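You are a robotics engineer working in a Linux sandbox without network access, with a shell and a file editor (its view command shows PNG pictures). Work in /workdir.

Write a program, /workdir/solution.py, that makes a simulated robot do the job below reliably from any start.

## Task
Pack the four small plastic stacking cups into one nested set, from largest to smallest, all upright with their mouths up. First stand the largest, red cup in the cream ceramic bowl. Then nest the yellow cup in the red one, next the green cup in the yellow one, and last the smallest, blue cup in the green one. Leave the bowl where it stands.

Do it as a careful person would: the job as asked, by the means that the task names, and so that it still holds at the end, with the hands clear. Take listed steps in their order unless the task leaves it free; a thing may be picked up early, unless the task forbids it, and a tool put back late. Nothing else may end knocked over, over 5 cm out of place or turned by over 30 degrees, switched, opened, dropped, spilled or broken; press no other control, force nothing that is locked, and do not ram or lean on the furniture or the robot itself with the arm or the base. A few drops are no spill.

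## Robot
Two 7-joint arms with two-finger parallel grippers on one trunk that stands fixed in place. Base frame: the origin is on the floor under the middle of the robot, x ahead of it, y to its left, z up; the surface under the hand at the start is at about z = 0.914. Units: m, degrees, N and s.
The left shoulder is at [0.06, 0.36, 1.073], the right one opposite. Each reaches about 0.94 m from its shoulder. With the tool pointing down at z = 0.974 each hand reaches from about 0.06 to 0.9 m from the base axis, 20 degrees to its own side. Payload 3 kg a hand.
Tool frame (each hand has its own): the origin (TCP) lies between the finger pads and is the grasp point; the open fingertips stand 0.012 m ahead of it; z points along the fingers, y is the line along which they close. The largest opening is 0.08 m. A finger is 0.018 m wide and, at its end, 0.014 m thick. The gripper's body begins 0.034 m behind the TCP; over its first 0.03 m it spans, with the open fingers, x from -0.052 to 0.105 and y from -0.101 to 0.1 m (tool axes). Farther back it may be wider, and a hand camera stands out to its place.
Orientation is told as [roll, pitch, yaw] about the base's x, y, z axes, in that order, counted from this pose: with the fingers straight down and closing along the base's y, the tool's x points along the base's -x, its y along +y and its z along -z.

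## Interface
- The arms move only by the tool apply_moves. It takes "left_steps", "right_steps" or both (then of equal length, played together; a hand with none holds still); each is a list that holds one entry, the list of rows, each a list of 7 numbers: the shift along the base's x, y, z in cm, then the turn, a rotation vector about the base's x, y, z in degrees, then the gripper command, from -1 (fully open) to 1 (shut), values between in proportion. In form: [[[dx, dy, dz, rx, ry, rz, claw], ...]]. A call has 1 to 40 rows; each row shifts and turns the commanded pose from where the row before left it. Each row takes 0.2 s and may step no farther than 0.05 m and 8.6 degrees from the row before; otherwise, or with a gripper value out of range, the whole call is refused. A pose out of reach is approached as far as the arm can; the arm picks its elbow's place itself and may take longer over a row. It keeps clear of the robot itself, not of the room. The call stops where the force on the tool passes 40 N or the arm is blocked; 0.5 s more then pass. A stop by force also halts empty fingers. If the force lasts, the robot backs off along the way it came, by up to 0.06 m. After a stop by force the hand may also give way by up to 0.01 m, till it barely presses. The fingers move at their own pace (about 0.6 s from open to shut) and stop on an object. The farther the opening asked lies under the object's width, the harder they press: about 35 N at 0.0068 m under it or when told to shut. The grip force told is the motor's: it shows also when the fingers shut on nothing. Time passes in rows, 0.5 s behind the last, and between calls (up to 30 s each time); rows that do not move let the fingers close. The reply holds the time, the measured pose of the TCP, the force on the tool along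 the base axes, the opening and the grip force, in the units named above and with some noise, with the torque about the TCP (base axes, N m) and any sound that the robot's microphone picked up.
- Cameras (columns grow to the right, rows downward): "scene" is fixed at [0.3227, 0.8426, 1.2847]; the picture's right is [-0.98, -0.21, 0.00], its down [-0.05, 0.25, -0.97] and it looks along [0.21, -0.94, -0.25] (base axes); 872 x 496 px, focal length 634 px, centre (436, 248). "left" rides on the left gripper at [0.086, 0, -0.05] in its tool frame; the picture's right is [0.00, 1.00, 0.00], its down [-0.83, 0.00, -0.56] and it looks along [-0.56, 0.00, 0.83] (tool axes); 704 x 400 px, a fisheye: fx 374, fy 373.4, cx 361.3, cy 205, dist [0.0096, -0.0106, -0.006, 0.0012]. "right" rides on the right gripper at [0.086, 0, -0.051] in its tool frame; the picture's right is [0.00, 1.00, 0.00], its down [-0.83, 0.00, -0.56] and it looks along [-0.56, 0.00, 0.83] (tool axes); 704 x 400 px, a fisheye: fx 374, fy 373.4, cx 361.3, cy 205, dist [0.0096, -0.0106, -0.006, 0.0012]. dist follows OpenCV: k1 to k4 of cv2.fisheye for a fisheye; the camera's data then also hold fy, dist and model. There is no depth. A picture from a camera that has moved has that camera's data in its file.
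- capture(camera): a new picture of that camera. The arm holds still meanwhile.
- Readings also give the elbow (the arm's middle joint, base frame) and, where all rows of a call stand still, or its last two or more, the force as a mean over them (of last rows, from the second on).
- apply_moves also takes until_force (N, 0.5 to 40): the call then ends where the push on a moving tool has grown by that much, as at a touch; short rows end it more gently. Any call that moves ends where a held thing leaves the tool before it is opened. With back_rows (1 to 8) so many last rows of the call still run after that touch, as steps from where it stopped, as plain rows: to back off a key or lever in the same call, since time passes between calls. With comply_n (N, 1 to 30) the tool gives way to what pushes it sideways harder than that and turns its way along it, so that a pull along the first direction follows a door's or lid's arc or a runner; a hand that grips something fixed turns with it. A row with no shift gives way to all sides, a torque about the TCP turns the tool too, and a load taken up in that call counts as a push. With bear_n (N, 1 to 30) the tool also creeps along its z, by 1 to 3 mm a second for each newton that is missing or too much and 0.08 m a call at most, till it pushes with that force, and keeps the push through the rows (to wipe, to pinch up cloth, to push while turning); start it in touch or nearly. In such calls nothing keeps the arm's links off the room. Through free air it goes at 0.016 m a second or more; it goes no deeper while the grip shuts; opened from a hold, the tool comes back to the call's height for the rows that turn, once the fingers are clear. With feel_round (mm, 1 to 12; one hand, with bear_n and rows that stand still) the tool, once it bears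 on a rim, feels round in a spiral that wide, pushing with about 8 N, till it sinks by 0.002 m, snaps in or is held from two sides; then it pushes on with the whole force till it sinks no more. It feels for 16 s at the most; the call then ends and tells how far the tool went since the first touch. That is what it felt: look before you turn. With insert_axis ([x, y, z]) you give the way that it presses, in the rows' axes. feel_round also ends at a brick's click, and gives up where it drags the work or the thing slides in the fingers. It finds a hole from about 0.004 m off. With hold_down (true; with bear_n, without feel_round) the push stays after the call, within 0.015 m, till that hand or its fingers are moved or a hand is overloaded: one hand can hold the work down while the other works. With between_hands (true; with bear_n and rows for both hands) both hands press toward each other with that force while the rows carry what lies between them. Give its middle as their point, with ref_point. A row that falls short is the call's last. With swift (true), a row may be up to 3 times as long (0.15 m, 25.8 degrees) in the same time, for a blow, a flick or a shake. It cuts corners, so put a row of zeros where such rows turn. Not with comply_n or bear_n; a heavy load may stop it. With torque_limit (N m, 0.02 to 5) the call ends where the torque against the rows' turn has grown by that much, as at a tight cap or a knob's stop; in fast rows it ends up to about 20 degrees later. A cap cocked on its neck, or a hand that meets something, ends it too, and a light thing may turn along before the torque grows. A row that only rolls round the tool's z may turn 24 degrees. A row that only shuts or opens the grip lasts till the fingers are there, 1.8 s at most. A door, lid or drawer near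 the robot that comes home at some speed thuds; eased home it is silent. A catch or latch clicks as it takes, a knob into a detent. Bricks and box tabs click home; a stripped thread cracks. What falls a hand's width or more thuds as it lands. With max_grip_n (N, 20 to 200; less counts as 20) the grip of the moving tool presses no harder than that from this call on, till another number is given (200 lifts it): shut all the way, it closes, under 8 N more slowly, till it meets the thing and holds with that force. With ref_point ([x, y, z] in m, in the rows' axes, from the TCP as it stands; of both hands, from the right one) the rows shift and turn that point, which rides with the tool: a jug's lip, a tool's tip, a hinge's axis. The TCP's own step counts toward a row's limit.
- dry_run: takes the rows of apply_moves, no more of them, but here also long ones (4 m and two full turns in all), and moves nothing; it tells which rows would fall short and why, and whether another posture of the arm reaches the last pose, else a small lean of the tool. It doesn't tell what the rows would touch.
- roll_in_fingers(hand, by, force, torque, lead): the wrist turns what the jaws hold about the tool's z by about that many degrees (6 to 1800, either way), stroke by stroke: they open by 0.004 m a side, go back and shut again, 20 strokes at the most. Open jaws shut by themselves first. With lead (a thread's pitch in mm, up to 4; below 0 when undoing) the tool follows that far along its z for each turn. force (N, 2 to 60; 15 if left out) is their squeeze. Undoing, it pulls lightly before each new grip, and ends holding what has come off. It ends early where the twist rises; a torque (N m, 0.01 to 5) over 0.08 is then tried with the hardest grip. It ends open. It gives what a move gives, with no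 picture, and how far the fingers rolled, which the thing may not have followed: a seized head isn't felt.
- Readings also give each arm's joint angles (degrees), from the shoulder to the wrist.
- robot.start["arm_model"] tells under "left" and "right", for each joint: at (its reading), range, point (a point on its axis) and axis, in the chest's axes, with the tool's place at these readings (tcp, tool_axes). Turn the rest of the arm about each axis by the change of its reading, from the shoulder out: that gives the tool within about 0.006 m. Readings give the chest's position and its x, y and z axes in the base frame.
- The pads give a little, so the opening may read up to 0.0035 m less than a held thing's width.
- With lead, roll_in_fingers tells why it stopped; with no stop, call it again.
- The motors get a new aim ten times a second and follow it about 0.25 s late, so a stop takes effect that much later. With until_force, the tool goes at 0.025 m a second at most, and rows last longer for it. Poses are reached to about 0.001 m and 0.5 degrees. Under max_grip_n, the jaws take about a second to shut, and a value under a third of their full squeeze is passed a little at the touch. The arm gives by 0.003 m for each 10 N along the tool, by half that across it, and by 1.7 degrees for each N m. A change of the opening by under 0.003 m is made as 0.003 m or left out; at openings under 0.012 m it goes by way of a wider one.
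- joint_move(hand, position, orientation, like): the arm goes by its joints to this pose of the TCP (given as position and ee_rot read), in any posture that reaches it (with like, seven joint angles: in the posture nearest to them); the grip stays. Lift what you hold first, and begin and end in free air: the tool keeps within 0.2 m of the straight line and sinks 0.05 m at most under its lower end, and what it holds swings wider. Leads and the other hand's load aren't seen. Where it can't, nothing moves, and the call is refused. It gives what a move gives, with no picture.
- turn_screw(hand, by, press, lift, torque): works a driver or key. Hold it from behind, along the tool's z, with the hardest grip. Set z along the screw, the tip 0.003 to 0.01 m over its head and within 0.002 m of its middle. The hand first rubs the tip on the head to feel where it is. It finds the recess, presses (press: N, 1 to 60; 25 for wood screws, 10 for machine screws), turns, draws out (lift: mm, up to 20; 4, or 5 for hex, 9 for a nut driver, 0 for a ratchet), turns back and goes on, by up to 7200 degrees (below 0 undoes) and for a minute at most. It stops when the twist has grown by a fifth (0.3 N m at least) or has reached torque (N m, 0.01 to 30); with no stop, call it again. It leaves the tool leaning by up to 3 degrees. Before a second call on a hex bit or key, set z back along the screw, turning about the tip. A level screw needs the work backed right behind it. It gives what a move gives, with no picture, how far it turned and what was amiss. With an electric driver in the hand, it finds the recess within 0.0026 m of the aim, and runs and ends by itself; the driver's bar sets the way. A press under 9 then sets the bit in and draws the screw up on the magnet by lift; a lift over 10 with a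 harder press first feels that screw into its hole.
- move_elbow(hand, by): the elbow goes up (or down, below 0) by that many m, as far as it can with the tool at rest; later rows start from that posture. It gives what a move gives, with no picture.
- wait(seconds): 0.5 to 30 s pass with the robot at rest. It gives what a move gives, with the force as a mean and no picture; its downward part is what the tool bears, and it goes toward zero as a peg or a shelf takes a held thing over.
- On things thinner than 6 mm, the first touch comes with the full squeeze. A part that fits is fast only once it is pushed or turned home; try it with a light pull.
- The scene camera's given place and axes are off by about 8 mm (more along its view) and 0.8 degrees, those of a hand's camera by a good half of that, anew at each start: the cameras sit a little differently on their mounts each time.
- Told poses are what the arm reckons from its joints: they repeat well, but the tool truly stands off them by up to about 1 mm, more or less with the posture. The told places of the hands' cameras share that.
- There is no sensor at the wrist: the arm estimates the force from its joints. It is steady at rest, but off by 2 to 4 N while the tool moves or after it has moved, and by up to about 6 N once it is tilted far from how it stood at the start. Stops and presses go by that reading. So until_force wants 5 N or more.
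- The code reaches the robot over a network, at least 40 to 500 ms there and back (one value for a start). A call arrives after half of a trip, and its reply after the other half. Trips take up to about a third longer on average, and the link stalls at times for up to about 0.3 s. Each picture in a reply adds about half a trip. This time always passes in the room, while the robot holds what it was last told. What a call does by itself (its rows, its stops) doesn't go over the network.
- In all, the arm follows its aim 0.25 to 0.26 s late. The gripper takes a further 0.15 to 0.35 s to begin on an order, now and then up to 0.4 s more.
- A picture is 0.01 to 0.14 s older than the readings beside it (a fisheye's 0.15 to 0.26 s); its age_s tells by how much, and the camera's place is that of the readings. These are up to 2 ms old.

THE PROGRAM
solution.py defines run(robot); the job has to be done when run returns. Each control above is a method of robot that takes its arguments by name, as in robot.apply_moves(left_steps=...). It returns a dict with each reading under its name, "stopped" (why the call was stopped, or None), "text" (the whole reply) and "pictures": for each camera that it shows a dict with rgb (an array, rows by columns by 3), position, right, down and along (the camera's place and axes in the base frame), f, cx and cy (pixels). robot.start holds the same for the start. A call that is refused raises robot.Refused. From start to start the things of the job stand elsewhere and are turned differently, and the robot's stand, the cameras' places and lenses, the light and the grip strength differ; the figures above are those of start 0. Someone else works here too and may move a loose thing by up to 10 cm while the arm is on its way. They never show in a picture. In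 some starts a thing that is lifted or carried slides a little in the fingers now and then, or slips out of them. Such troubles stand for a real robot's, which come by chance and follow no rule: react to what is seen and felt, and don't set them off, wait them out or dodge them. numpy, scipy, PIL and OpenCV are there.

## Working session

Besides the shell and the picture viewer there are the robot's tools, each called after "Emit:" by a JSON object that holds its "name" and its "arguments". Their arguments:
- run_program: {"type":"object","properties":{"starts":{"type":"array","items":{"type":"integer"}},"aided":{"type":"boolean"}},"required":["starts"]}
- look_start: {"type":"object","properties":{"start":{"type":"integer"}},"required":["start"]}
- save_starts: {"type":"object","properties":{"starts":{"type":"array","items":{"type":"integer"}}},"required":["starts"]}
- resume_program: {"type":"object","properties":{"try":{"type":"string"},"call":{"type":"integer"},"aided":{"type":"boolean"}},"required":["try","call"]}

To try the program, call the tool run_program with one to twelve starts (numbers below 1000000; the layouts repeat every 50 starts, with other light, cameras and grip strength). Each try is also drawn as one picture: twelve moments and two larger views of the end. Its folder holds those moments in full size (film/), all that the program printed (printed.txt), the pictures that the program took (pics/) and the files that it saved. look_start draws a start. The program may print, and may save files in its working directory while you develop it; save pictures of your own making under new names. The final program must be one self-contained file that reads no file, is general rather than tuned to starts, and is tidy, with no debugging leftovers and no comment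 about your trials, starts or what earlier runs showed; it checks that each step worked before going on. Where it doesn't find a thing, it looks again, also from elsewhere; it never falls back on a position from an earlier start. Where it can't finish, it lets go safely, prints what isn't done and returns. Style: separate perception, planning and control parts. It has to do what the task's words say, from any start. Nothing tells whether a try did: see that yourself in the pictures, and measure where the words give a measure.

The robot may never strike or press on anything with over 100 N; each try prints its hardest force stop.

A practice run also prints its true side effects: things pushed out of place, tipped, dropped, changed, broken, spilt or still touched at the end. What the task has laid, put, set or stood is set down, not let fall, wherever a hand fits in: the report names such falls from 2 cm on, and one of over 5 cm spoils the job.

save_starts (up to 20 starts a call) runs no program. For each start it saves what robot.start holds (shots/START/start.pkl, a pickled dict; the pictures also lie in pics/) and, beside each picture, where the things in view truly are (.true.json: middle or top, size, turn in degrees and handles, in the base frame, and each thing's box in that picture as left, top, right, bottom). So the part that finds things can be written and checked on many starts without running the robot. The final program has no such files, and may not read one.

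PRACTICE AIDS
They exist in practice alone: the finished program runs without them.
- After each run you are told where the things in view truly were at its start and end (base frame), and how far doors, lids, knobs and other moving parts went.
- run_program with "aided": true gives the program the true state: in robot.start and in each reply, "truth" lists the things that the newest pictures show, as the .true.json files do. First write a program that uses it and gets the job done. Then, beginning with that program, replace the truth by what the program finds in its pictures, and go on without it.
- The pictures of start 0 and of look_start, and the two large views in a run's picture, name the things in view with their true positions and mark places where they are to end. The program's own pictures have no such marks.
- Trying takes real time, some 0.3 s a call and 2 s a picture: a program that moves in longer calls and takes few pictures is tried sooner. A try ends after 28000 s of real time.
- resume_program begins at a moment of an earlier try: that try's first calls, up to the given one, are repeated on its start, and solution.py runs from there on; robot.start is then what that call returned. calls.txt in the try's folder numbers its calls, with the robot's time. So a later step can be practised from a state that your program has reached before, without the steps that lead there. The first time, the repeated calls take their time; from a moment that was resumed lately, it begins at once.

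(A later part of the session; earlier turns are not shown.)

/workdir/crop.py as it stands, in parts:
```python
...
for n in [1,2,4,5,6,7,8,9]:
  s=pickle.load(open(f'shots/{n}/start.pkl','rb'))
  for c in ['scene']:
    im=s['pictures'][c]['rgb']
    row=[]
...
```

```bash
cd /workdir; grep -v "every row" runs/004_start6/printed.txt | cut -c1-260 | awk '{k=$1; if(k ~ /^[0-9]+$/){c[k]++; if(c[k]>2) next}; print}'; ls runs/004_start6/pics; python3 -c "
import cv2,numpy as np,glob
fs=sorted(glob.glob('runs/004_start6/pics/*scene.png'))[1:]
a=[cv2.imread(f) for f in fs]
l=cv2.imread(sorted(glob.glob('runs/004_start6/pics/*left.png'))[1]); l=cv2.resize(l,(872,496))
cv2.imwrite('v/a.png',np.vstack([np.hstack(a[:2]),np.hstack([a[2],l])]))"
```

```text
[0.893878 0.26267  1.2421  ] -130.01372295147448
go t 1.5 [0.7476, 0.2163, 1.2397] [-0.2, -0.1, -18.8] F [-1.2, -0.4, -0.1] w 0.0305 [10.6, 43.3, 3.4, 28.2, -2.2, 108.5, -6.4] None
go t 2.5 [0.7474, 0.2164, 1.2393] [-0.1, 0.1, -18.7] F [-1.0, 0.3, 0.7] w 0.0305 [10.6, 43.2, 3.3, 28.3, -2.3, 108.5, -6.3] None
go t 4.1 [0.7486, 0.2175, 1.2386] [-0.1, 0.0, -18.1] F [-0.3, -0.4, 0.5] w 0.0799 [10.6, 43.6, 3.2, 27.9, -2.2, 108.6, -5.8] None
go t 6.4 [0.5993, 0.2994, 1.1006] [0.0, -0.4, 0.0] F [-0.8, -0.2, 0.0] w 0.0 [6.5, -2.3, -0.1, 116.9, 0.0, 65.0, 6.4] None
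{'stopped': None, 'text': 'left hand would fall short: row 8, 9 (row 8: the arm is stretched; short by 0.01 m and 0.0 degrees; no clear posture reaches the last pose from here; it does with the tool turned by [0.0, -30.0, 0.0] degrees about the base axes)', 'l
1 left hand would fall short: row 1 (row 1: joint 2, 7 at its end (1 is at the shoulder); short by 0.001 m and 20.0 degrees; another posture of the arm reaches the last pose)
go t 11.9 [0.5994, 0.2997, 1.1003] [0.4, 0.0, -179.9] F [0.0, 0.6, 0.4] w 0.0 [8.8, -2.1, -2.5, 116.6, 0.3, 65.4, -173.8] None
go t 13.2 [0.6998, 0.299, 1.0493] [-0.2, -0.1, 179.7] F [0.1, 0.0, 0.2] w 0.0 [7.7, 17.4, -2.5, 98.4, 0.7, 64.3, -175.2] None
0 0.81 left hand would fall short: row 5 (row 5: the arm is stretched; short by 0.011 m and 0.0 degrees; no clear posture reaches the last pose from here; it does with the tool turned by [21.0, -21.0, 0.0] d
0 0.82 left hand would fall short: row 6 (row 6: the arm is stretched; short by 0.024 m and 0.0 degrees; no clear posture reaches the last pose from here; it does with the tool turned by [0.0, -30.0, 0.0] de
go t 15.8 [0.7, 0.3004, 1.0521] [0.0, 10.4, -179.7] F [-0.3, -1.3, -0.9] w 0.0 [8.0, 12.1, -2.6, 108.5, -0.7, 49.0, -173.8] None
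10 0.85 left hand would fall short: row 6 (row 6: the arm is stretched; short by 0.016 m and 0.0 degrees; no clear posture reaches the last pose from here; it does with the tool turned by [0.0, -30.0, 0.0] de
10 0.86 left hand would fall short: row 7 (row 7: the arm is stretched; short by 0.027 m and 0.0 degrees; no clear posture reaches the last pose from here; it does with the tool turned by [0.0, -30.0, 0.0] de
go t 18.2 [0.7003, 0.2994, 1.0492] [0.1, 19.9, 179.8] F [0.1, 1.7, 0.3] w 0.0 [8.3, 9.0, -2.7, 116.9, -2.4, 34.3, -172.8] None
20 0.88 left hand would fall short: row 7 (row 7: the arm is stretched; short by 0.011 m and 0.0 degrees; no clear posture reaches the last pose from here; it does with the tool turned by [0.0, -30.0, 0.0] de
20 0.89 left hand would fall short: row 7 (row 7: the arm is stretched; short by 0.021 m and 0.0 degrees; no clear posture reaches the last pose from here)
go t 20.7 [0.6996, 0.3007, 1.0496] [-0.2, 29.9, -179.8] F [1.6, 0.3, -0.4] w 0.0 [9.0, 7.0, -3.9, 124.2, -7.6, 19.2, -167.9] None
30 0.91 left hand would fall short: row 8 (row 8: the arm is stretched; short by 0.013 m and 0.0 degrees; no clear posture reaches the last pose from here)
30 0.92 left hand would fall short: row 8 (row 8: the arm is stretched; short by 0.024 m and 0.0 degrees; no clear posture reaches the last pose from here)
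go t 23.1 [0.7003, 0.2998, 1.05] [0.1, 39.7, -180.0] F [1.7, 0.2, -0.3] w 0.0 [11.2, 7.1, -7.8, 129.1, -17.7, 4.5, -159.0] None
40 0.93 left hand would fall short: row 8 (row 8: the arm is stretched; short by 0.01 m and 0.0 degrees; no clear posture reaches the last pose from here)
40 0.94 left hand would fall short: row 8 (row 8: the arm is stretched; short by 0.021 m and 0.0 degrees; no clear posture reaches the last pose from here)
000_left.json
000_left.png
000_right.json
000_right.png
000_scene.json
000_scene.png
002_scene.json
002_scene.png
003_left.json
003_left.png
005_scene.json
005_scene.png
007_scene.json
007_scene.png
```

View /workdir/v/a.png

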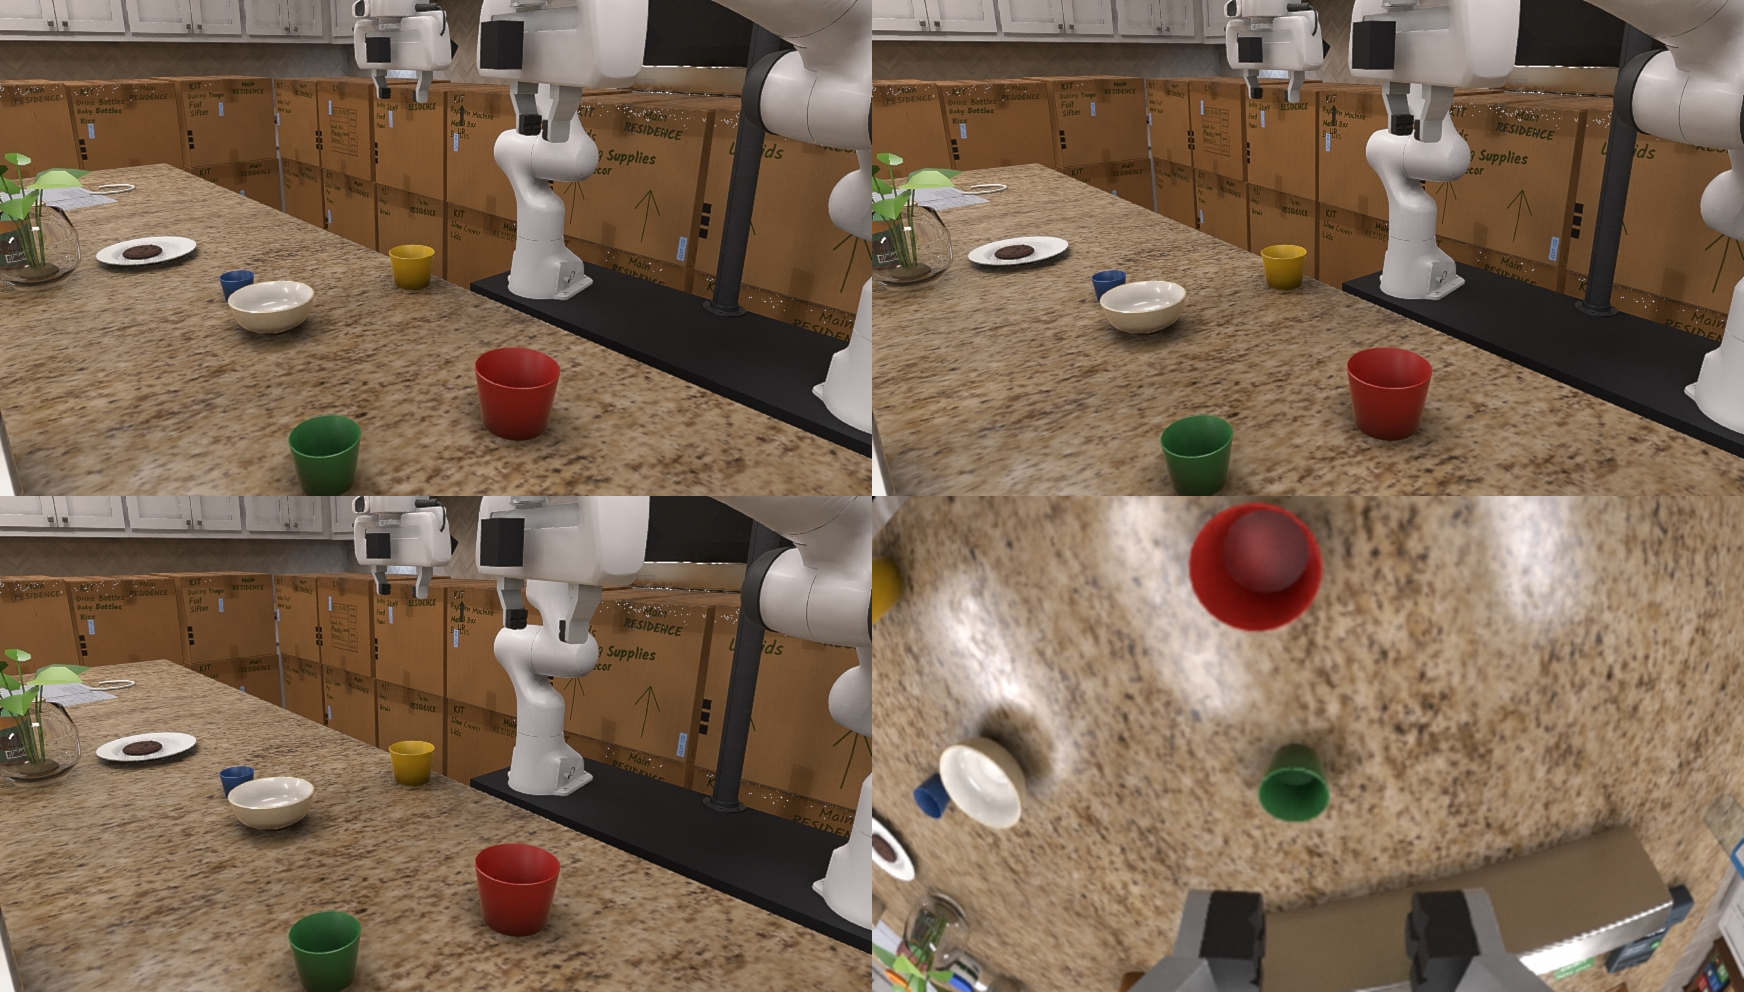

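```bash
cd /workdir; cat > devlib.py <<'E'
import numpy as np, json
from scipy.spatial.transform import Rotation as Rot
R0=np.diag([-1.,1,-1])
SH={'left':np.array([0.06,0.36,1.073]),'right':np.array([0.06,-0.36,1.073])}
NAMES={0.09:'red',0.078:'yellow',0.066:'green',0.054:'blue',0.12:'bowl'}
def RR(yaw,tilt=0): return Rot.from_euler('z',yaw,degrees=True).as_matrix()@Rot.from_euler('y',tilt,degrees=True).as_matrix()@R0
def claw(w): return 1-2*w/0.08
class Dev:
    def __init__(s,robot): s.robot=robot; s.r=robot.start; s.T={}; s.truth(s.r); s.w={'left':.08,'right':.08}
    def truth(s,r):
        for t in r.get('truth') or []:
            if t['name'] in('stacking cup','side bowl'): s.T[NAMES[t['size'][0]]]=t
    def look(s,cam='scene'):
        r=s.robot.capture(camera=cam); s.truth(r); return r
    def pose(s,h):
        r=s.r; return np.array(r[h+'_position']),Rot.from_euler('xyz',r[h+'_ee_rot'],degrees=True).as_matrix()@R0
    def show(s,tag,h):
        r=s.r; print(tag,h,'t',r['time_s'],r[h+'_position'],r[h+'_ee_rot'],'F',r[h+'_ft_force'],'w',s.w[h],r[h+'_grip_width'],r[h+'_grip_force'],r['stopped'],r.get('sound',''))
    def rows(s,h,p,R,w,step=0.04,rv=None):
        p0,Rc=s.pose(h); d=np.array(p)-p0
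        if rv is None: rv=Rot.from_matrix(R@Rc.T).as_rotvec(degrees=True) if R is not None else [0,0,0]
        rv=np.array(rv,float)
        n=max(1,int(np.ceil(np.linalg.norm(d)/step)),int(np.ceil(np.linalg.norm(rv)/8)))
        return [[float(x) for x in (*(d/n*100),*(rv/n),claw(w))]]*n
    def go(s,h,p,R=None,w=None,rv=None,step=0.04,extra=0,**k):
        if w is not None: s.w[h]=w
        w=s.w[h]
        s.r=s.robot.apply_moves(**{h+'_steps':[s.rows(h,p,R,w,step,rv)+[[0,0,0,0,0,0,float(claw(w))]]*extra]},**k); s.show('go',h); return s.r
    def grip(s,h,w,n=1,**k):
        s.w[h]=w
        s.r=s.robot.apply_moves(**{h+'_steps':[[[0,0,0,0,0,0,float(claw(w))]]*n]},**k); s.show('grip',h); return s.r[h+'_grip_width']
    def tell(s,n):
        t=s.T[n]; print('   TRUE',n,t['centre'],'yaw',t['yaw'],'tilt',t['tilt'],t['foot_top_z'])
E
cat > e.py <<'E'
def run(robot):
    D=Dev(robot); h='left'
    D.go(h,[0.40,0.52,1.2],RR(12.3),0.0); D.look()
    D.go(h,[0.40,0.52,1.2],RR(-77.7),0.02); D.look()
    D.go(h,[0.6,0.3,1.12],RR(-170),0.0)
    for name,tilts,w0 in (('green',(15,25,35,42),0.025),('blue',(20,30,38),0.013)):
      for tilt in tilts:
        c=np.array(D.T[name]['centre']); top=D.T[name]['foot_top_z'][1]
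        a=np.degrees(np.arctan2(*(c-SH[h])[1::-1])); u=np.array([np.cos(np.radians(a)),np.sin(np.radians(a)),0])
        R=RR(a+180,tilt); th=np.radians(tilt)
        depth=0.012-0.003*tilt/35
        tip=np.array([c[0],c[1],top-depth])+u*0.5*(depth+0.009*np.sin(th))*np.tan(th)*0.8
        p=tip-0.012*R[:,2]
        print('=====',name,tilt)
        D.go(h,p+[0,0,0.05],R,0.0); D.look(h)
        D.go(h,p,R,step=0.015)
        for w in np.arange(w0-0.006,0.05,0.0035):
            m=D.grip(h,w)
            if w-m>0.003: break
        D.go(h,p+[0,0,0.04],R,step=0.01); D.look(h); D.tell(name); D.look()
        D.go(h,p+[0,0,0.04]-0.08*u,R); D.go(h,p+[0,0,0.04],R); D.look(h); D.tell(name)
        D.go(h,p+[0,0,0.001],R,step=0.01)
        D.grip(h,0.0,2)
        D.go(h,p+[0,0,0.06],R); D.look(h); D.tell(name)
E
cat devlib.py e.py > solution.py
```

```text
(no output)
```

Emit:
{"name": "run_program", "arguments": {"starts": [0], "aided": true}}

```text
start 0: the program ran to its end; ended at 159 s after 124 calls; force stops 0; side effects: none; picture: runs/005_start0/film.png
truly, at the start (base frame, m): stacking cup middle [0.532, 0.331, 0.948], turned 70.0 degrees; side bowl middle [0.4, 0.047, 0.94], turned -165.0 degrees; stacking cup middle [0.596, -0.296, 0.943], turned -91.0 degrees; stacking cup middle [0.741, 0.267, 0.939], turned -106.0 degrees; stacking cup middle [0.823, -0.03, 0.934], turned -50.0 degrees
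truly, at the end (base frame, m): stacking cup middle [0.532, 0.331, 0.948], turned 70.0 degrees; side bowl middle [0.4, 0.047, 0.94], turned -165.0 degrees; stacking cup middle [0.596, -0.296, 0.943], turned -91.0 degrees; stacking cup middle [0.742, 0.268, 0.939], turned -106.0 degrees; stacking cup middle [0.824, -0.03, 0.934], turned -50.0 degrees; stretch wrap roll middle [1.1, -0.05, 0.989], turned 90.0 degrees; label printer cord middle [1.102, 0.133, 0.925]; packing tape roll middle [1.13, -0.17, 0.938], turned 90.0 degrees; label roll cover middle [1.228, 0.12, 1.025], turned to -0.0 degrees (shut 0.0, open 100.0)
truly, parts that move: label roll cover turns from 0 (shut) to 100 (open) degrees: -0 at the start, -0 to -0 on the way, -0 at the end
1 None 
go left t 128.1 [0.8199, -0.0279, 0.9972] [0.0, 30.2, 153.1] F [1.3, -1.6, -1.2] w 0.017499999999999998 0.0133 0.1 None 
   TRUE blue [0.822, -0.03, 0.976] yaw -48.0 tilt 0 [0.955, 0.997]
go left t 130.4 [0.7498, 0.0083, 0.9951] [-0.1, 29.9, 153.0] F [1.5, -1.5, -3.2] w 0.017499999999999998 0.0133 0.0 None 
go left t 132.2 [0.8203, -0.0267, 0.9963] [0.4, 29.9, 153.2] F [1.3, -2.0, -3.0] w 0.017499999999999998 0.0133 0.2 None 
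   TRUE blue [0.823, -0.028, 0.976] yaw -48.0 tilt 1 [0.955, 0.997]
go left t 134.0 [0.8207, -0.0275, 0.9577] [0.0, 30.2, 152.5] F [2.1, -2.2, -1.3] w 0.017499999999999998 0.0133 0.1 None 
grip left t 135.3 [0.8207, -0.0276, 0.9577] [-0.4, 29.9, 152.3] F [2.3, -1.3, 0.3] w 0.0 0.0 24.4 None 
go left t 137.1 [0.821, -0.0294, 1.0149] [0.1, 30.2, 153.0] F [0.1, -2.4, -1.6] w 0.0 0.0 24.9 None 
   TRUE blue [0.824, -0.029, 0.934] yaw -50.0 tilt 0 [0.914, 0.955]
===== blue 38
go left t 138.2 [0.8207, -0.0273, 1.0063] [0.0, 37.7, 153.5] F [3.6, -2.3, -0.3] w 0.0 0.0 24.6 None 
go left t 139.9 [0.8218, -0.0279, 0.9558] [0.2, 38.3, 153.1] F [2.2, -2.6, -0.7] w 0.0 0.0 24.7 None 
grip left t 141.6 [0.8218, -0.0278, 0.9558] [0.2, 38.3, 153.1] F [3.0, -1.1, -0.9] w 0.006999999999999999 0.0078 0.0 None 
grip left t 143.0 [0.8218, -0.0277, 0.956] [0.2, 38.3, 153.1] F [3.1, -1.6, 0.0] w 0.010499999999999999 0.0104 0.0 None 
grip left t 144.4 [0.8218, -0.0277, 0.9561] [0.2, 38.3, 153.1] F [3.3, -1.6, -0.2] w 0.013999999999999999 0.0122 0.0 None 
grip left t 150.0 [0.8216, -0.0278, 0.9562] [0.2, 38.2, 153.1] F [2.9, -1.8, 2.2] w 0.017499999999999998 0.0133 0.0 None 
go left t 151.5 [0.8209, -0.0274, 0.9948] [0.2, 38.2, 153.1] F [0.3, -1.7, -2.0] w 0.017499999999999998 0.0133 0.1 None 
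   TRUE blue [0.823, -0.029, 0.973] yaw -49.0 tilt 1 [0.953, 0.994]
go left t 153.0 [0.7504, 0.0082, 0.9954] [-0.3, 38.2, 152.8] F [3.9, -2.6, -0.4] w 0.017499999999999998 0.0133 0.0 None 
go left t 154.1 [0.8209, -0.0268, 0.9965] [0.1, 37.5, 153.0] F [1.5, -2.2, -0.8] w 0.017499999999999998 0.0133 0.0 None 
   TRUE blue [0.823, -0.028, 0.975] yaw -49.0 tilt 0 [0.954, 0.995]
go left t 155.8 [0.8213, -0.0286, 0.9566] [-0.3, 38.1, 152.8] F [2.3, -3.1, -1.9] w 0.017499999999999998 0.0133 0.1 None 
grip left t 157.3 [0.8214, -0.0285, 0.957] [-0.3, 38.1, 152.8] F [2.1, -3.1, -1.6] w 0.0 0.0 24.9 None 
go left t 158.3 [0.821, -0.0275, 1.0157] [0.1, 37.8, 153.0] F [1.2, -2.6, -1.5] w 0.0 0.0 25.2 None 
   TRUE blue [0.824, -0.03, 0.934] yaw -50.0 tilt 0 [0.914, 0.955]
```

```bash
cd /workdir; grep -E "====|TRUE|grip" runs/005_start0/printed.txt | sed -E 's/\[[^]]*\] \[[^]]*\] F/F/' | cut -c1-150; ls runs/005_start0/pics | grep png | tr '\n' ' '; python3 -c "
import cv2,numpy as np,glob
fs=sorted(glob.glob('runs/005_start0/pics/*scene.png'))[1:]
a=[cv2.imread(f) for f in fs]
cv2.imwrite('v/a.png',np.vstack([np.hstack(a[:2]),np.hstack([a[4],a[8]])]))"
```

```text
===== green 15
grip left t 14.8 F [2.0, -2.0, -0.1] w 0.019000000000000003 0.0189 0.1 None 
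grip left t 16.1 F [1.8, -2.0, -0.3] w 0.022500000000000003 0.0218 0.1 None 
grip left t 17.5 F [2.0, -2.0, -0.2] w 0.026000000000000002 0.0244 0.1 None 
grip left t 19.0 F [2.0, -2.2, -0.2] w 0.029500000000000002 0.0255 0.1 None 
   TRUE green [0.741, 0.267, 0.979] yaw -106.0 tilt 0 [0.954, 1.004]
   TRUE green [0.741, 0.267, 0.979] yaw -106.0 tilt 0 [0.954, 1.004]
grip left t 27.4 F [2.1, -0.5, -0.1] w 0.0 0.0 26.9 None 
   TRUE green [0.741, 0.268, 0.939] yaw -106.0 tilt 0 [0.914, 0.964]
===== green 25
grip left t 32.7 F [2.0, -0.7, 0.0] w 0.019000000000000003 0.0189 0.0 None 
grip left t 34.1 F [2.0, -0.9, 0.1] w 0.022500000000000003 0.0218 0.0 None 
grip left t 35.4 F [1.8, -0.8, -0.3] w 0.026000000000000002 0.0244 0.0 None 
grip left t 39.7 F [1.9, -0.8, -0.4] w 0.029500000000000002 0.0255 0.3 None 
   TRUE green [0.741, 0.267, 0.979] yaw -106.0 tilt 1 [0.953, 1.005]
   TRUE green [0.741, 0.267, 0.978] yaw -105.0 tilt 1 [0.953, 1.004]
grip left t 47.9 F [2.1, -0.2, 0.5] w 0.0 0.0 27.3 None 
   TRUE green [0.742, 0.268, 0.939] yaw -106.0 tilt 0 [0.914, 0.964]
===== green 35
grip left t 53.0 F [3.8, 0.3, -2.0] w 0.019000000000000003 0.0189 0.0 None 
grip left t 54.4 F [3.9, 0.1, -1.5] w 0.022500000000000003 0.0218 0.0 None 
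grip left t 55.4 F [3.9, 0.1, -2.2] w 0.026000000000000002 0.0244 0.0 None 
grip left t 56.9 F [3.9, 0.2, -2.2] w 0.029500000000000002 0.0255 0.0 None 
   TRUE green [0.741, 0.268, 0.979] yaw -105.0 tilt 0 [0.954, 1.005]
   TRUE green [0.741, 0.268, 0.979] yaw -105.0 tilt 0 [0.954, 1.004]
grip left t 64.6 F [3.3, -1.1, -1.5] w 0.0 0.0 27.0 None 
   TRUE green [0.742, 0.269, 0.939] yaw -106.0 tilt 0 [0.914, 0.964]
===== green 42
grip left t 69.7 F [3.7, -0.7, 1.7] w 0.019000000000000003 0.0189 0.1 None 
grip left t 71.1 F [3.4, -1.4, 1.7] w 0.022500000000000003 0.0229 0.1 None 
grip left t 72.4 F [3.2, -1.0, 1.7] w 0.026000000000000002 0.0241 0.1 None 
grip left t 78.1 F [3.2, -1.7, 1.3] w 0.029500000000000002 0.0255 0.0 None 
   TRUE green [0.742, 0.268, 0.976] yaw -105.0 tilt 0 [0.951, 1.001]
   TRUE green [0.741, 0.269, 0.978] yaw -104.0 tilt 0 [0.953, 1.003]
grip left t 86.0 F [3.4, -0.9, -2.9] w 0.0 0.0 27.3 None 
   TRUE green [0.742, 0.268, 0.939] yaw -106.0 tilt 0 [0.914, 0.964]
===== blue 20
grip left t 94.4 F [2.0, -0.4, -2.8] w 0.006999999999999999 0.0081 0.0 None 
grip left t 96.1 F [2.1, -0.4, -2.9] w 0.010499999999999999 0.0107 0.1 None 
grip left t 97.4 F [1.5, -0.4, -3.1] w 0.013999999999999999 0.0118 0.1 None 
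grip left t 103.1 F [1.8, -0.8, -3.1] w 0.017499999999999998 0.0133 0.0 None 
   TRUE blue [0.823, -0.03, 0.976] yaw -49.0 tilt 0 [0.955, 0.997]
   TRUE blue [0.824, -0.031, 0.975] yaw -49.0 tilt 0 [0.954, 0.995]
grip left t 111.6 F [1.8, -0.9, -0.1] w 0.0 0.0 27.1 None 
   TRUE blue [0.823, -0.029, 0.934] yaw -50.0 tilt 0 [0.914, 0.955]
===== blue 30
grip left t 117.3 F [2.1, -2.4, -1.5] w 0.006999999999999999 0.0081 0.1 None 
grip left t 119.4 F [2.0, -2.3, -1.4] w 0.010499999999999999 0.0104 0.1 None 
grip left t 120.7 F [2.0, -2.1, -2.0] w 0.013999999999999999 0.0122 0.0 None 
grip left t 126.4 F [2.0, -2.4, -1.9] w 0.017499999999999998 0.0129 0.1 None 
   TRUE blue [0.822, -0.03, 0.976] yaw -48.0 tilt 0 [0.955, 0.997]
   TRUE blue [0.823, -0.028, 0.976] yaw -48.0 tilt 1 [0.955, 0.997]
grip left t 135.3 F [2.3, -1.3, 0.3] w 0.0 0.0 24.4 None 
   TRUE blue [0.824, -0.029, 0.934] yaw -50.0 tilt 0 [0.914, 0.955]
===== blue 38
grip left t 141.6 F [3.0, -1.1, -0.9] w 0.006999999999999999 0.0078 0.0 None 
grip left t 143.0 F [3.1, -1.6, 0.0] w 0.010499999999999999 0.0104 0.0 None 
grip left t 144.4 F [3.3, -1.6, -0.2] w 0.013999999999999999 0.0122 0.0 None 
grip left t 150.0 F [2.9, -1.8, 2.2] w 0.017499999999999998 0.0133 0.0 None 
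   TRUE blue [0.823, -0.029, 0.973] yaw -49.0 tilt 1 [0.953, 0.994]
   TRUE blue [0.823, -0.028, 0.975] yaw -49.0 tilt 0 [0.954, 0.995]
grip left t 157.3 F [2.1, -3.1, -1.6] w 0.0 0.0 24.9 None 
   TRUE blue [0.824, -0.03, 0.934] yaw -50.0 tilt 0 [0.914, 0.955]
000_left.png 000_right.png 000_scene.png 002_scene.png 004_scene.png 007_left.png 016_left.png 017_scene.png 020_left.png 025_left.png 027_left.png 036_left.png 037_scene.png 040_left.png 045_left.png 047_left.png 056_left.png 057_scene.png 060_left.png 065_left.png 067_left.png 076_left.png 077_scene.png 080_left.png 085_left.png 087_left.png 096_left.png 097_scene.png 100_left.png 105_left.png 107_left.png 116_left.png 117_scene.png 120_left.png 125_left.png 127_left.png 136_left.png 137_scene.png 140_left.png 144_left.png 
```

View /workdir/v/a.png

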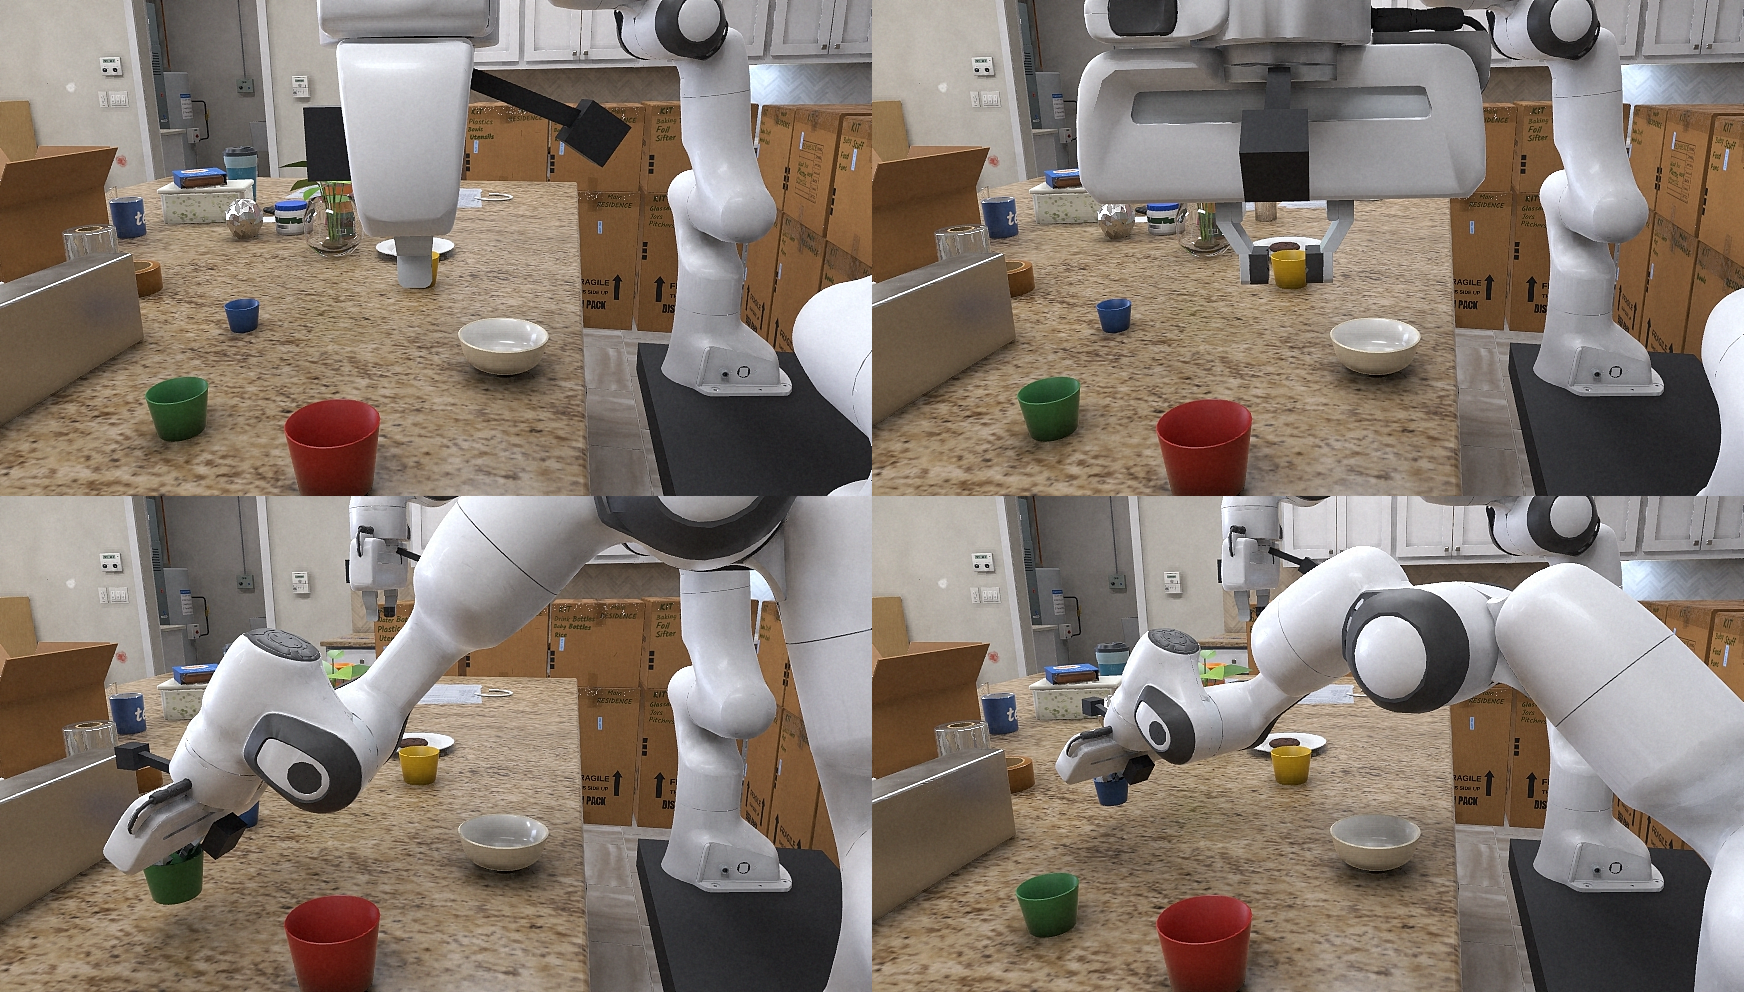

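```bash
cd /workdir; cat > ortho.py <<'E'
import pickle,json,numpy as np,cv2
def project(cam,P):
    d=P-cam['position']; x=d@cam['right']; y=d@cam['down']; z=d@cam['along']
    if cam.get('model')=='fisheye':
        r=np.hypot(x,y); th=np.arctan2(r,z); k=cam['dist']; t2=th*th
        s=th*(1+t2*(k[0]+t2*(k[1]+t2*(k[2]+t2*k[3]))))/np.maximum(r,1e-9)
        s=np.where(th<1.3,s,1e6)
        return np.stack([cam['f']*x*s+cam['cx'],cam['fy']*y*s+cam['cy']],-1)
    z=np.maximum(z,1e-6)
    return np.stack([cam['f']*x/z+cam['cx'],cam['f']*y/z+cam['cy']],-1)
res=0.002
X,Y=np.meshgrid(np.arange(0.1,1.5,res),np.arange(-1.1,0.9,res),indexing='ij')
def ortho(cam,off=(0,0),z=0.914):
    uv=project(cam,np.stack([X+off[0],Y+off[1],np.full_like(X,z)],-1)).astype(np.float32)
    im=cv2.remap(cam['rgb'],uv[...,0],uv[...,1],cv2.INTER_LINEAR)
    return im
def hp(im):
    g=im.mean(2).astype(np.float32); m=(g>0).astype(np.float32)
    h=(cv2.GaussianBlur(g,(0,0),1.5)-cv2.GaussianBlur(g,(0,0),6))/(cv2.GaussianBlur(g,(0,0),6)+10)
    return np.clip(h,-.1,.1)*cv2.erode(m,np.ones((25,25)))
if __name__=='__main__':
    S=[pickle.load(open(f'shots/{n}/start.pkl','rb')) for n in range(40)]
    ref=hp(ortho(S[0]['pictures']['right']))+hp(ortho(S[0]['pictures']['left']))
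    offs={}
    for n,s in enumerate(S):
        a=hp(ortho(s['pictures']['right']))+hp(ortho(s['pictures']['left']))
        c=np.fft.irfft2(np.fft.rfft2(a)*np.conj(np.fft.rfft2(ref)),a.shape); c=np.fft.fftshift(c)
        i,j=np.unravel_index(c.argmax(),c.shape)
        o=np.array([i-a.shape[0]//2,j-a.shape[1]//2])*res; offs[n]=np.round(o/0.05)*0.05
        print(n,o,round(c.max()/c.std(),1))
    pickle.dump(offs,open('offs.pkl','wb'))
    st=np.array([ortho(s['pictures'][c],offs[n]) for n,s in enumerate(S[:20]) for c in('left','right')],dtype=np.float16)
    st[st.sum(-1)==0]=np.nan
    med=np.nan_to_num(np.nanmedian(st.astype(np.float32),0)).astype(np.uint8)[:,:,::-1].copy()
    col={0.09:(0,0,255),0.078:(0,255,255),0.066:(0,200,0),0.054:(255,0,0),0.12:(255,255,255)}
    for n in range(40):
        for t in json.load(open(f'shots/{n}/pics/000_scene.true.json'))['things']:
            if 'size' not in t: continue
            p=np.array(t['centre'][:2])-offs[n]
            cv2.circle(med,(int((p[1]+1.1)/res),int((p[0]-0.1)/res)),int(t['size'][0]/2/res),col.get(t['size'][0],(255,0,255)),1)
    for x in np.arange(0.2,1.5,0.1): cv2.putText(med,'%.1f'%x,(0,int((x-.1)/res)),0,.5,(255,255,255))
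    for y in np.arange(-1,0.9,0.1): cv2.putText(med,'|%.1f'%y,(int((y+1.1)/res),15),0,.4,(255,255,255))
    cv2.imwrite('v/a.png',cv2.resize(med,None,fx=1.5,fy=1.5))
E
python3 ortho.py 2>/dev/null | tr '\n' ';'
```

```text
0 [0. 0.] 88.2;1 [ 0.148 -0.096] 26.1;2 [0.1   0.002] 18.1;3 [ 0.212 -0.096] 27.8;4 [0.058 0.052] 32.2;5 [ 0.204 -0.146] 19.0;6 [ 0.202 -0.144] 26.4;7 [ 0.004 -0.1  ] 37.7;8 [0.054 0.052] 28.6;9 [ 0.046 -0.044] 48.2;10 [ 0.15  -0.092] 23.6;11 [-0.042 -0.054] 33.6;12 [0.01  0.008] 40.0;13 [ 0.218 -0.146] 13.7;14 [0.008 0.004] 39.9;15 [ 0.156 -0.146] 29.3;16 [0.06  0.048] 33.7;17 [ 0.158 -0.146] 26.2;18 [ 0.206 -0.096] 21.2;19 [ 0.156 -0.092] 33.7;20 [0.006 0.002] 42.7;21 [0.162 0.056] 18.5;22 [ 0.202 -0.09 ] 25.2;23 [ 0.    -0.108] 18.8;24 [ 0.208 -0.102] 17.3;25 [ 0.208 -0.144] 29.7;26 [ 0.256 -0.052] 15.2;27 [ 0.22  -0.058] 8.0;28 [ 0.154 -0.156] 29.7;29 [ 0.204 -0.1  ] 26.7;30 [ 0.01 -0.09] 30.4;31 [ 0.254 -0.098] 14.0;32 [-0.046  0.05 ] 19.2;33 [ 0.208 -0.056] 30.6;34 [ 0.2   -0.044] 22.4;35 [ 0.152 -0.142] 29.5;36 [ 0.05  -0.146] 33.8;37 [ 0.21  -0.148] 26.8;38 [ 0.158 -0.048] 20.0;39 [ 0.25  -0.102] 15.1;
```

View /workdir/v/a.png

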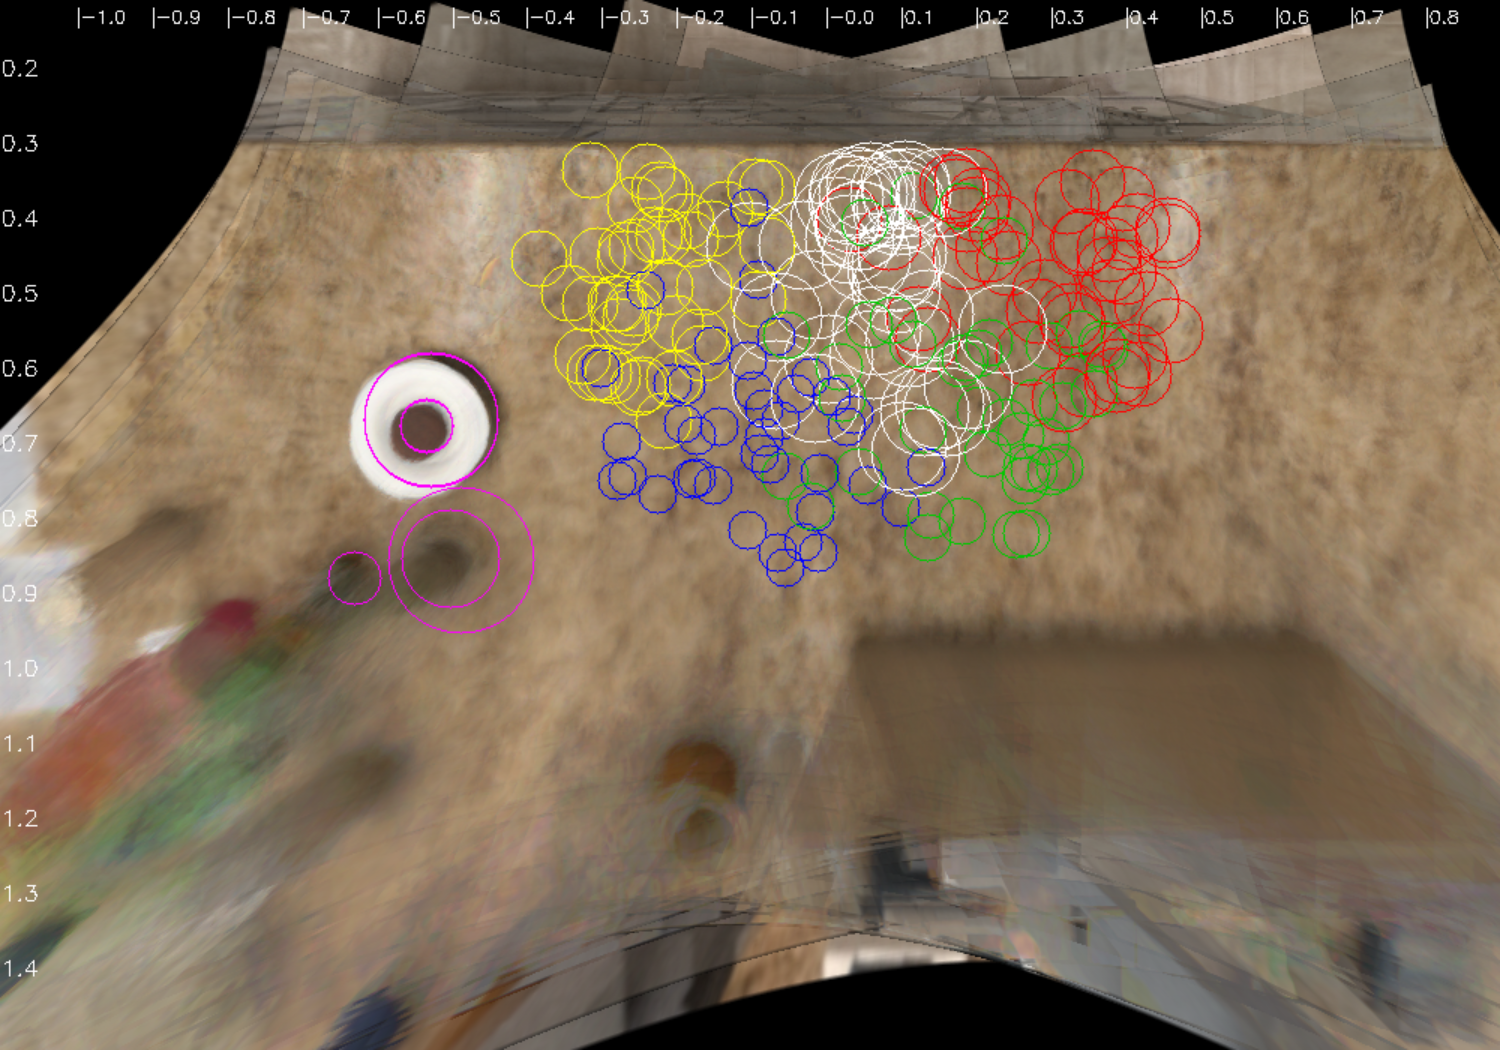

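```bash
cd /workdir; cat > e.py <<'E'
H={'red':.068,'yellow':.059,'green':.05,'blue':.041}
W0={'red':.047,'yellow':.036,'green':.0245,'blue':.012}
FOOT={'red':.924,'yellow':.927,'green':.930,'blue':.933}
def reach(t):
    th=np.radians(t); dz=0.97+0.207*np.cos(th)-0.088*np.sin(th)-1.073
    return np.sqrt(0.7194**2-dz**2)+0.088*np.cos(th)+0.207*np.sin(th)
def need(h,c):
    d=np.linalg.norm((np.array(c)-SH[h])[:2])
    for t in range(0,46,2):
        if reach(t)-(0.025 if t<20 else 0.012 if t<36 else 0.004)>d: return t
    return 99
def head(h,c): return np.degrees(np.arctan2(*(np.array(c)-SH[h])[1::-1]))
def run(robot):
    D=Dev(robot); yaw={'left':0.,'right':0.}; cur=None
    PARK={'left':[0.42,0.48,1.22],'right':[0.42,-0.48,1.22]}
    def go(h,p,y,t,w=None,**k):
        if abs(y-yaw[h])>120:
            R=D.pose(h)[1]; p0=D.pose(h)[0]; p0[2]=max(p0[2],1.1); D.go(h,p0); D.go(h,p0,RR(yaw[h],0)); D.go(h,p0,rv=[0,0,y-yaw[h]])
        yaw[h]=y
        return D.go(h,p,RR(y,t),w,**k)
    def tcp(h,c,top,t):
        a=head(h,c); u=np.array([np.cos(np.radians(a)),np.sin(np.radians(a)),0]); th=np.radians(t)
        y=a-180 if t else a
        depth=0.012-0.003*t/35
        tip=np.array([c[0],c[1],top-depth])+u*0.4*(depth+0.009*np.sin(th))*np.tan(th)
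        return tip-0.012*RR(y,t)[:,2],y
    for name in H:
      for attempt in range(3):
        D.look(); c=D.T[name]['centre']; b=D.T['bowl']['centre']
        if D.T[name]['tilt']>8: print('TIPPED',name); return
        h=min(SH,key=lambda h:(max(need(h,c),need(h,b)),np.linalg.norm(np.array(c)-SH[h])))
        t=max(need(h,c),need(h,b)); print('=====',name,h,t)
        if t>45: return
        if cur!=h:
            o='left' if h=='right' else 'right'
            D.go(o,PARK[o],RR(yaw[o],0) if abs(yaw[o])>90 else None); cur=h
        p,y=tcp(h,c,D.T[name]['foot_top_z'][1],t)
        go(h,[p[0],p[1],1.04],y,t,max(0,W0[name]-0.02)); D.look(h); D.tell(name)
        c=D.T[name]['centre']; p,y=tcp(h,c,D.T[name]['foot_top_z'][1],t)
        go(h,[p[0],p[1],p[2]+0.03],y,t)
        go(h,p,y,t,step=0.015)
        D.grip(h,W0[name]-0.001); D.grip(h,W0[name]+0.006)
        zc=1.005+H[name]
        go(h,[p[0],p[1],zc],y,t,step=0.02); D.look(h); D.tell(name)
        if D.r['stopped']: print('LOST'); continue
        q,y=tcp(h,b,FOOT[name]+H[name],t)
        go(h,[q[0],q[1],zc],y,t,step=0.03); D.look(h); D.tell(name); D.tell('bowl')
        if D.r['stopped']: print('LOST'); continue
        i=list(H).index(name); b=D.T['bowl' if i==0 else list(H)[i-1]]['centre']
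        q,y=tcp(h,b,FOOT[name]+H[name],t)
        go(h,[q[0],q[1],zc],y,t)
        go(h,q+[0,0,0.012],y,t,step=0.015); D.look(h); D.tell(name)
        go(h,q-[0,0,0.008],y,t,step=0.002,until_force=6); D.look(h); D.tell(name)
        D.grip(h,max(0,W0[name]-0.012),2)
        go(h,[q[0],q[1],1.06],y,t,step=0.02); D.look(h); D.tell(name); D.tell('bowl')
        break
E
cat devlib.py e.py > solution.py
```

```text
(no output)
```

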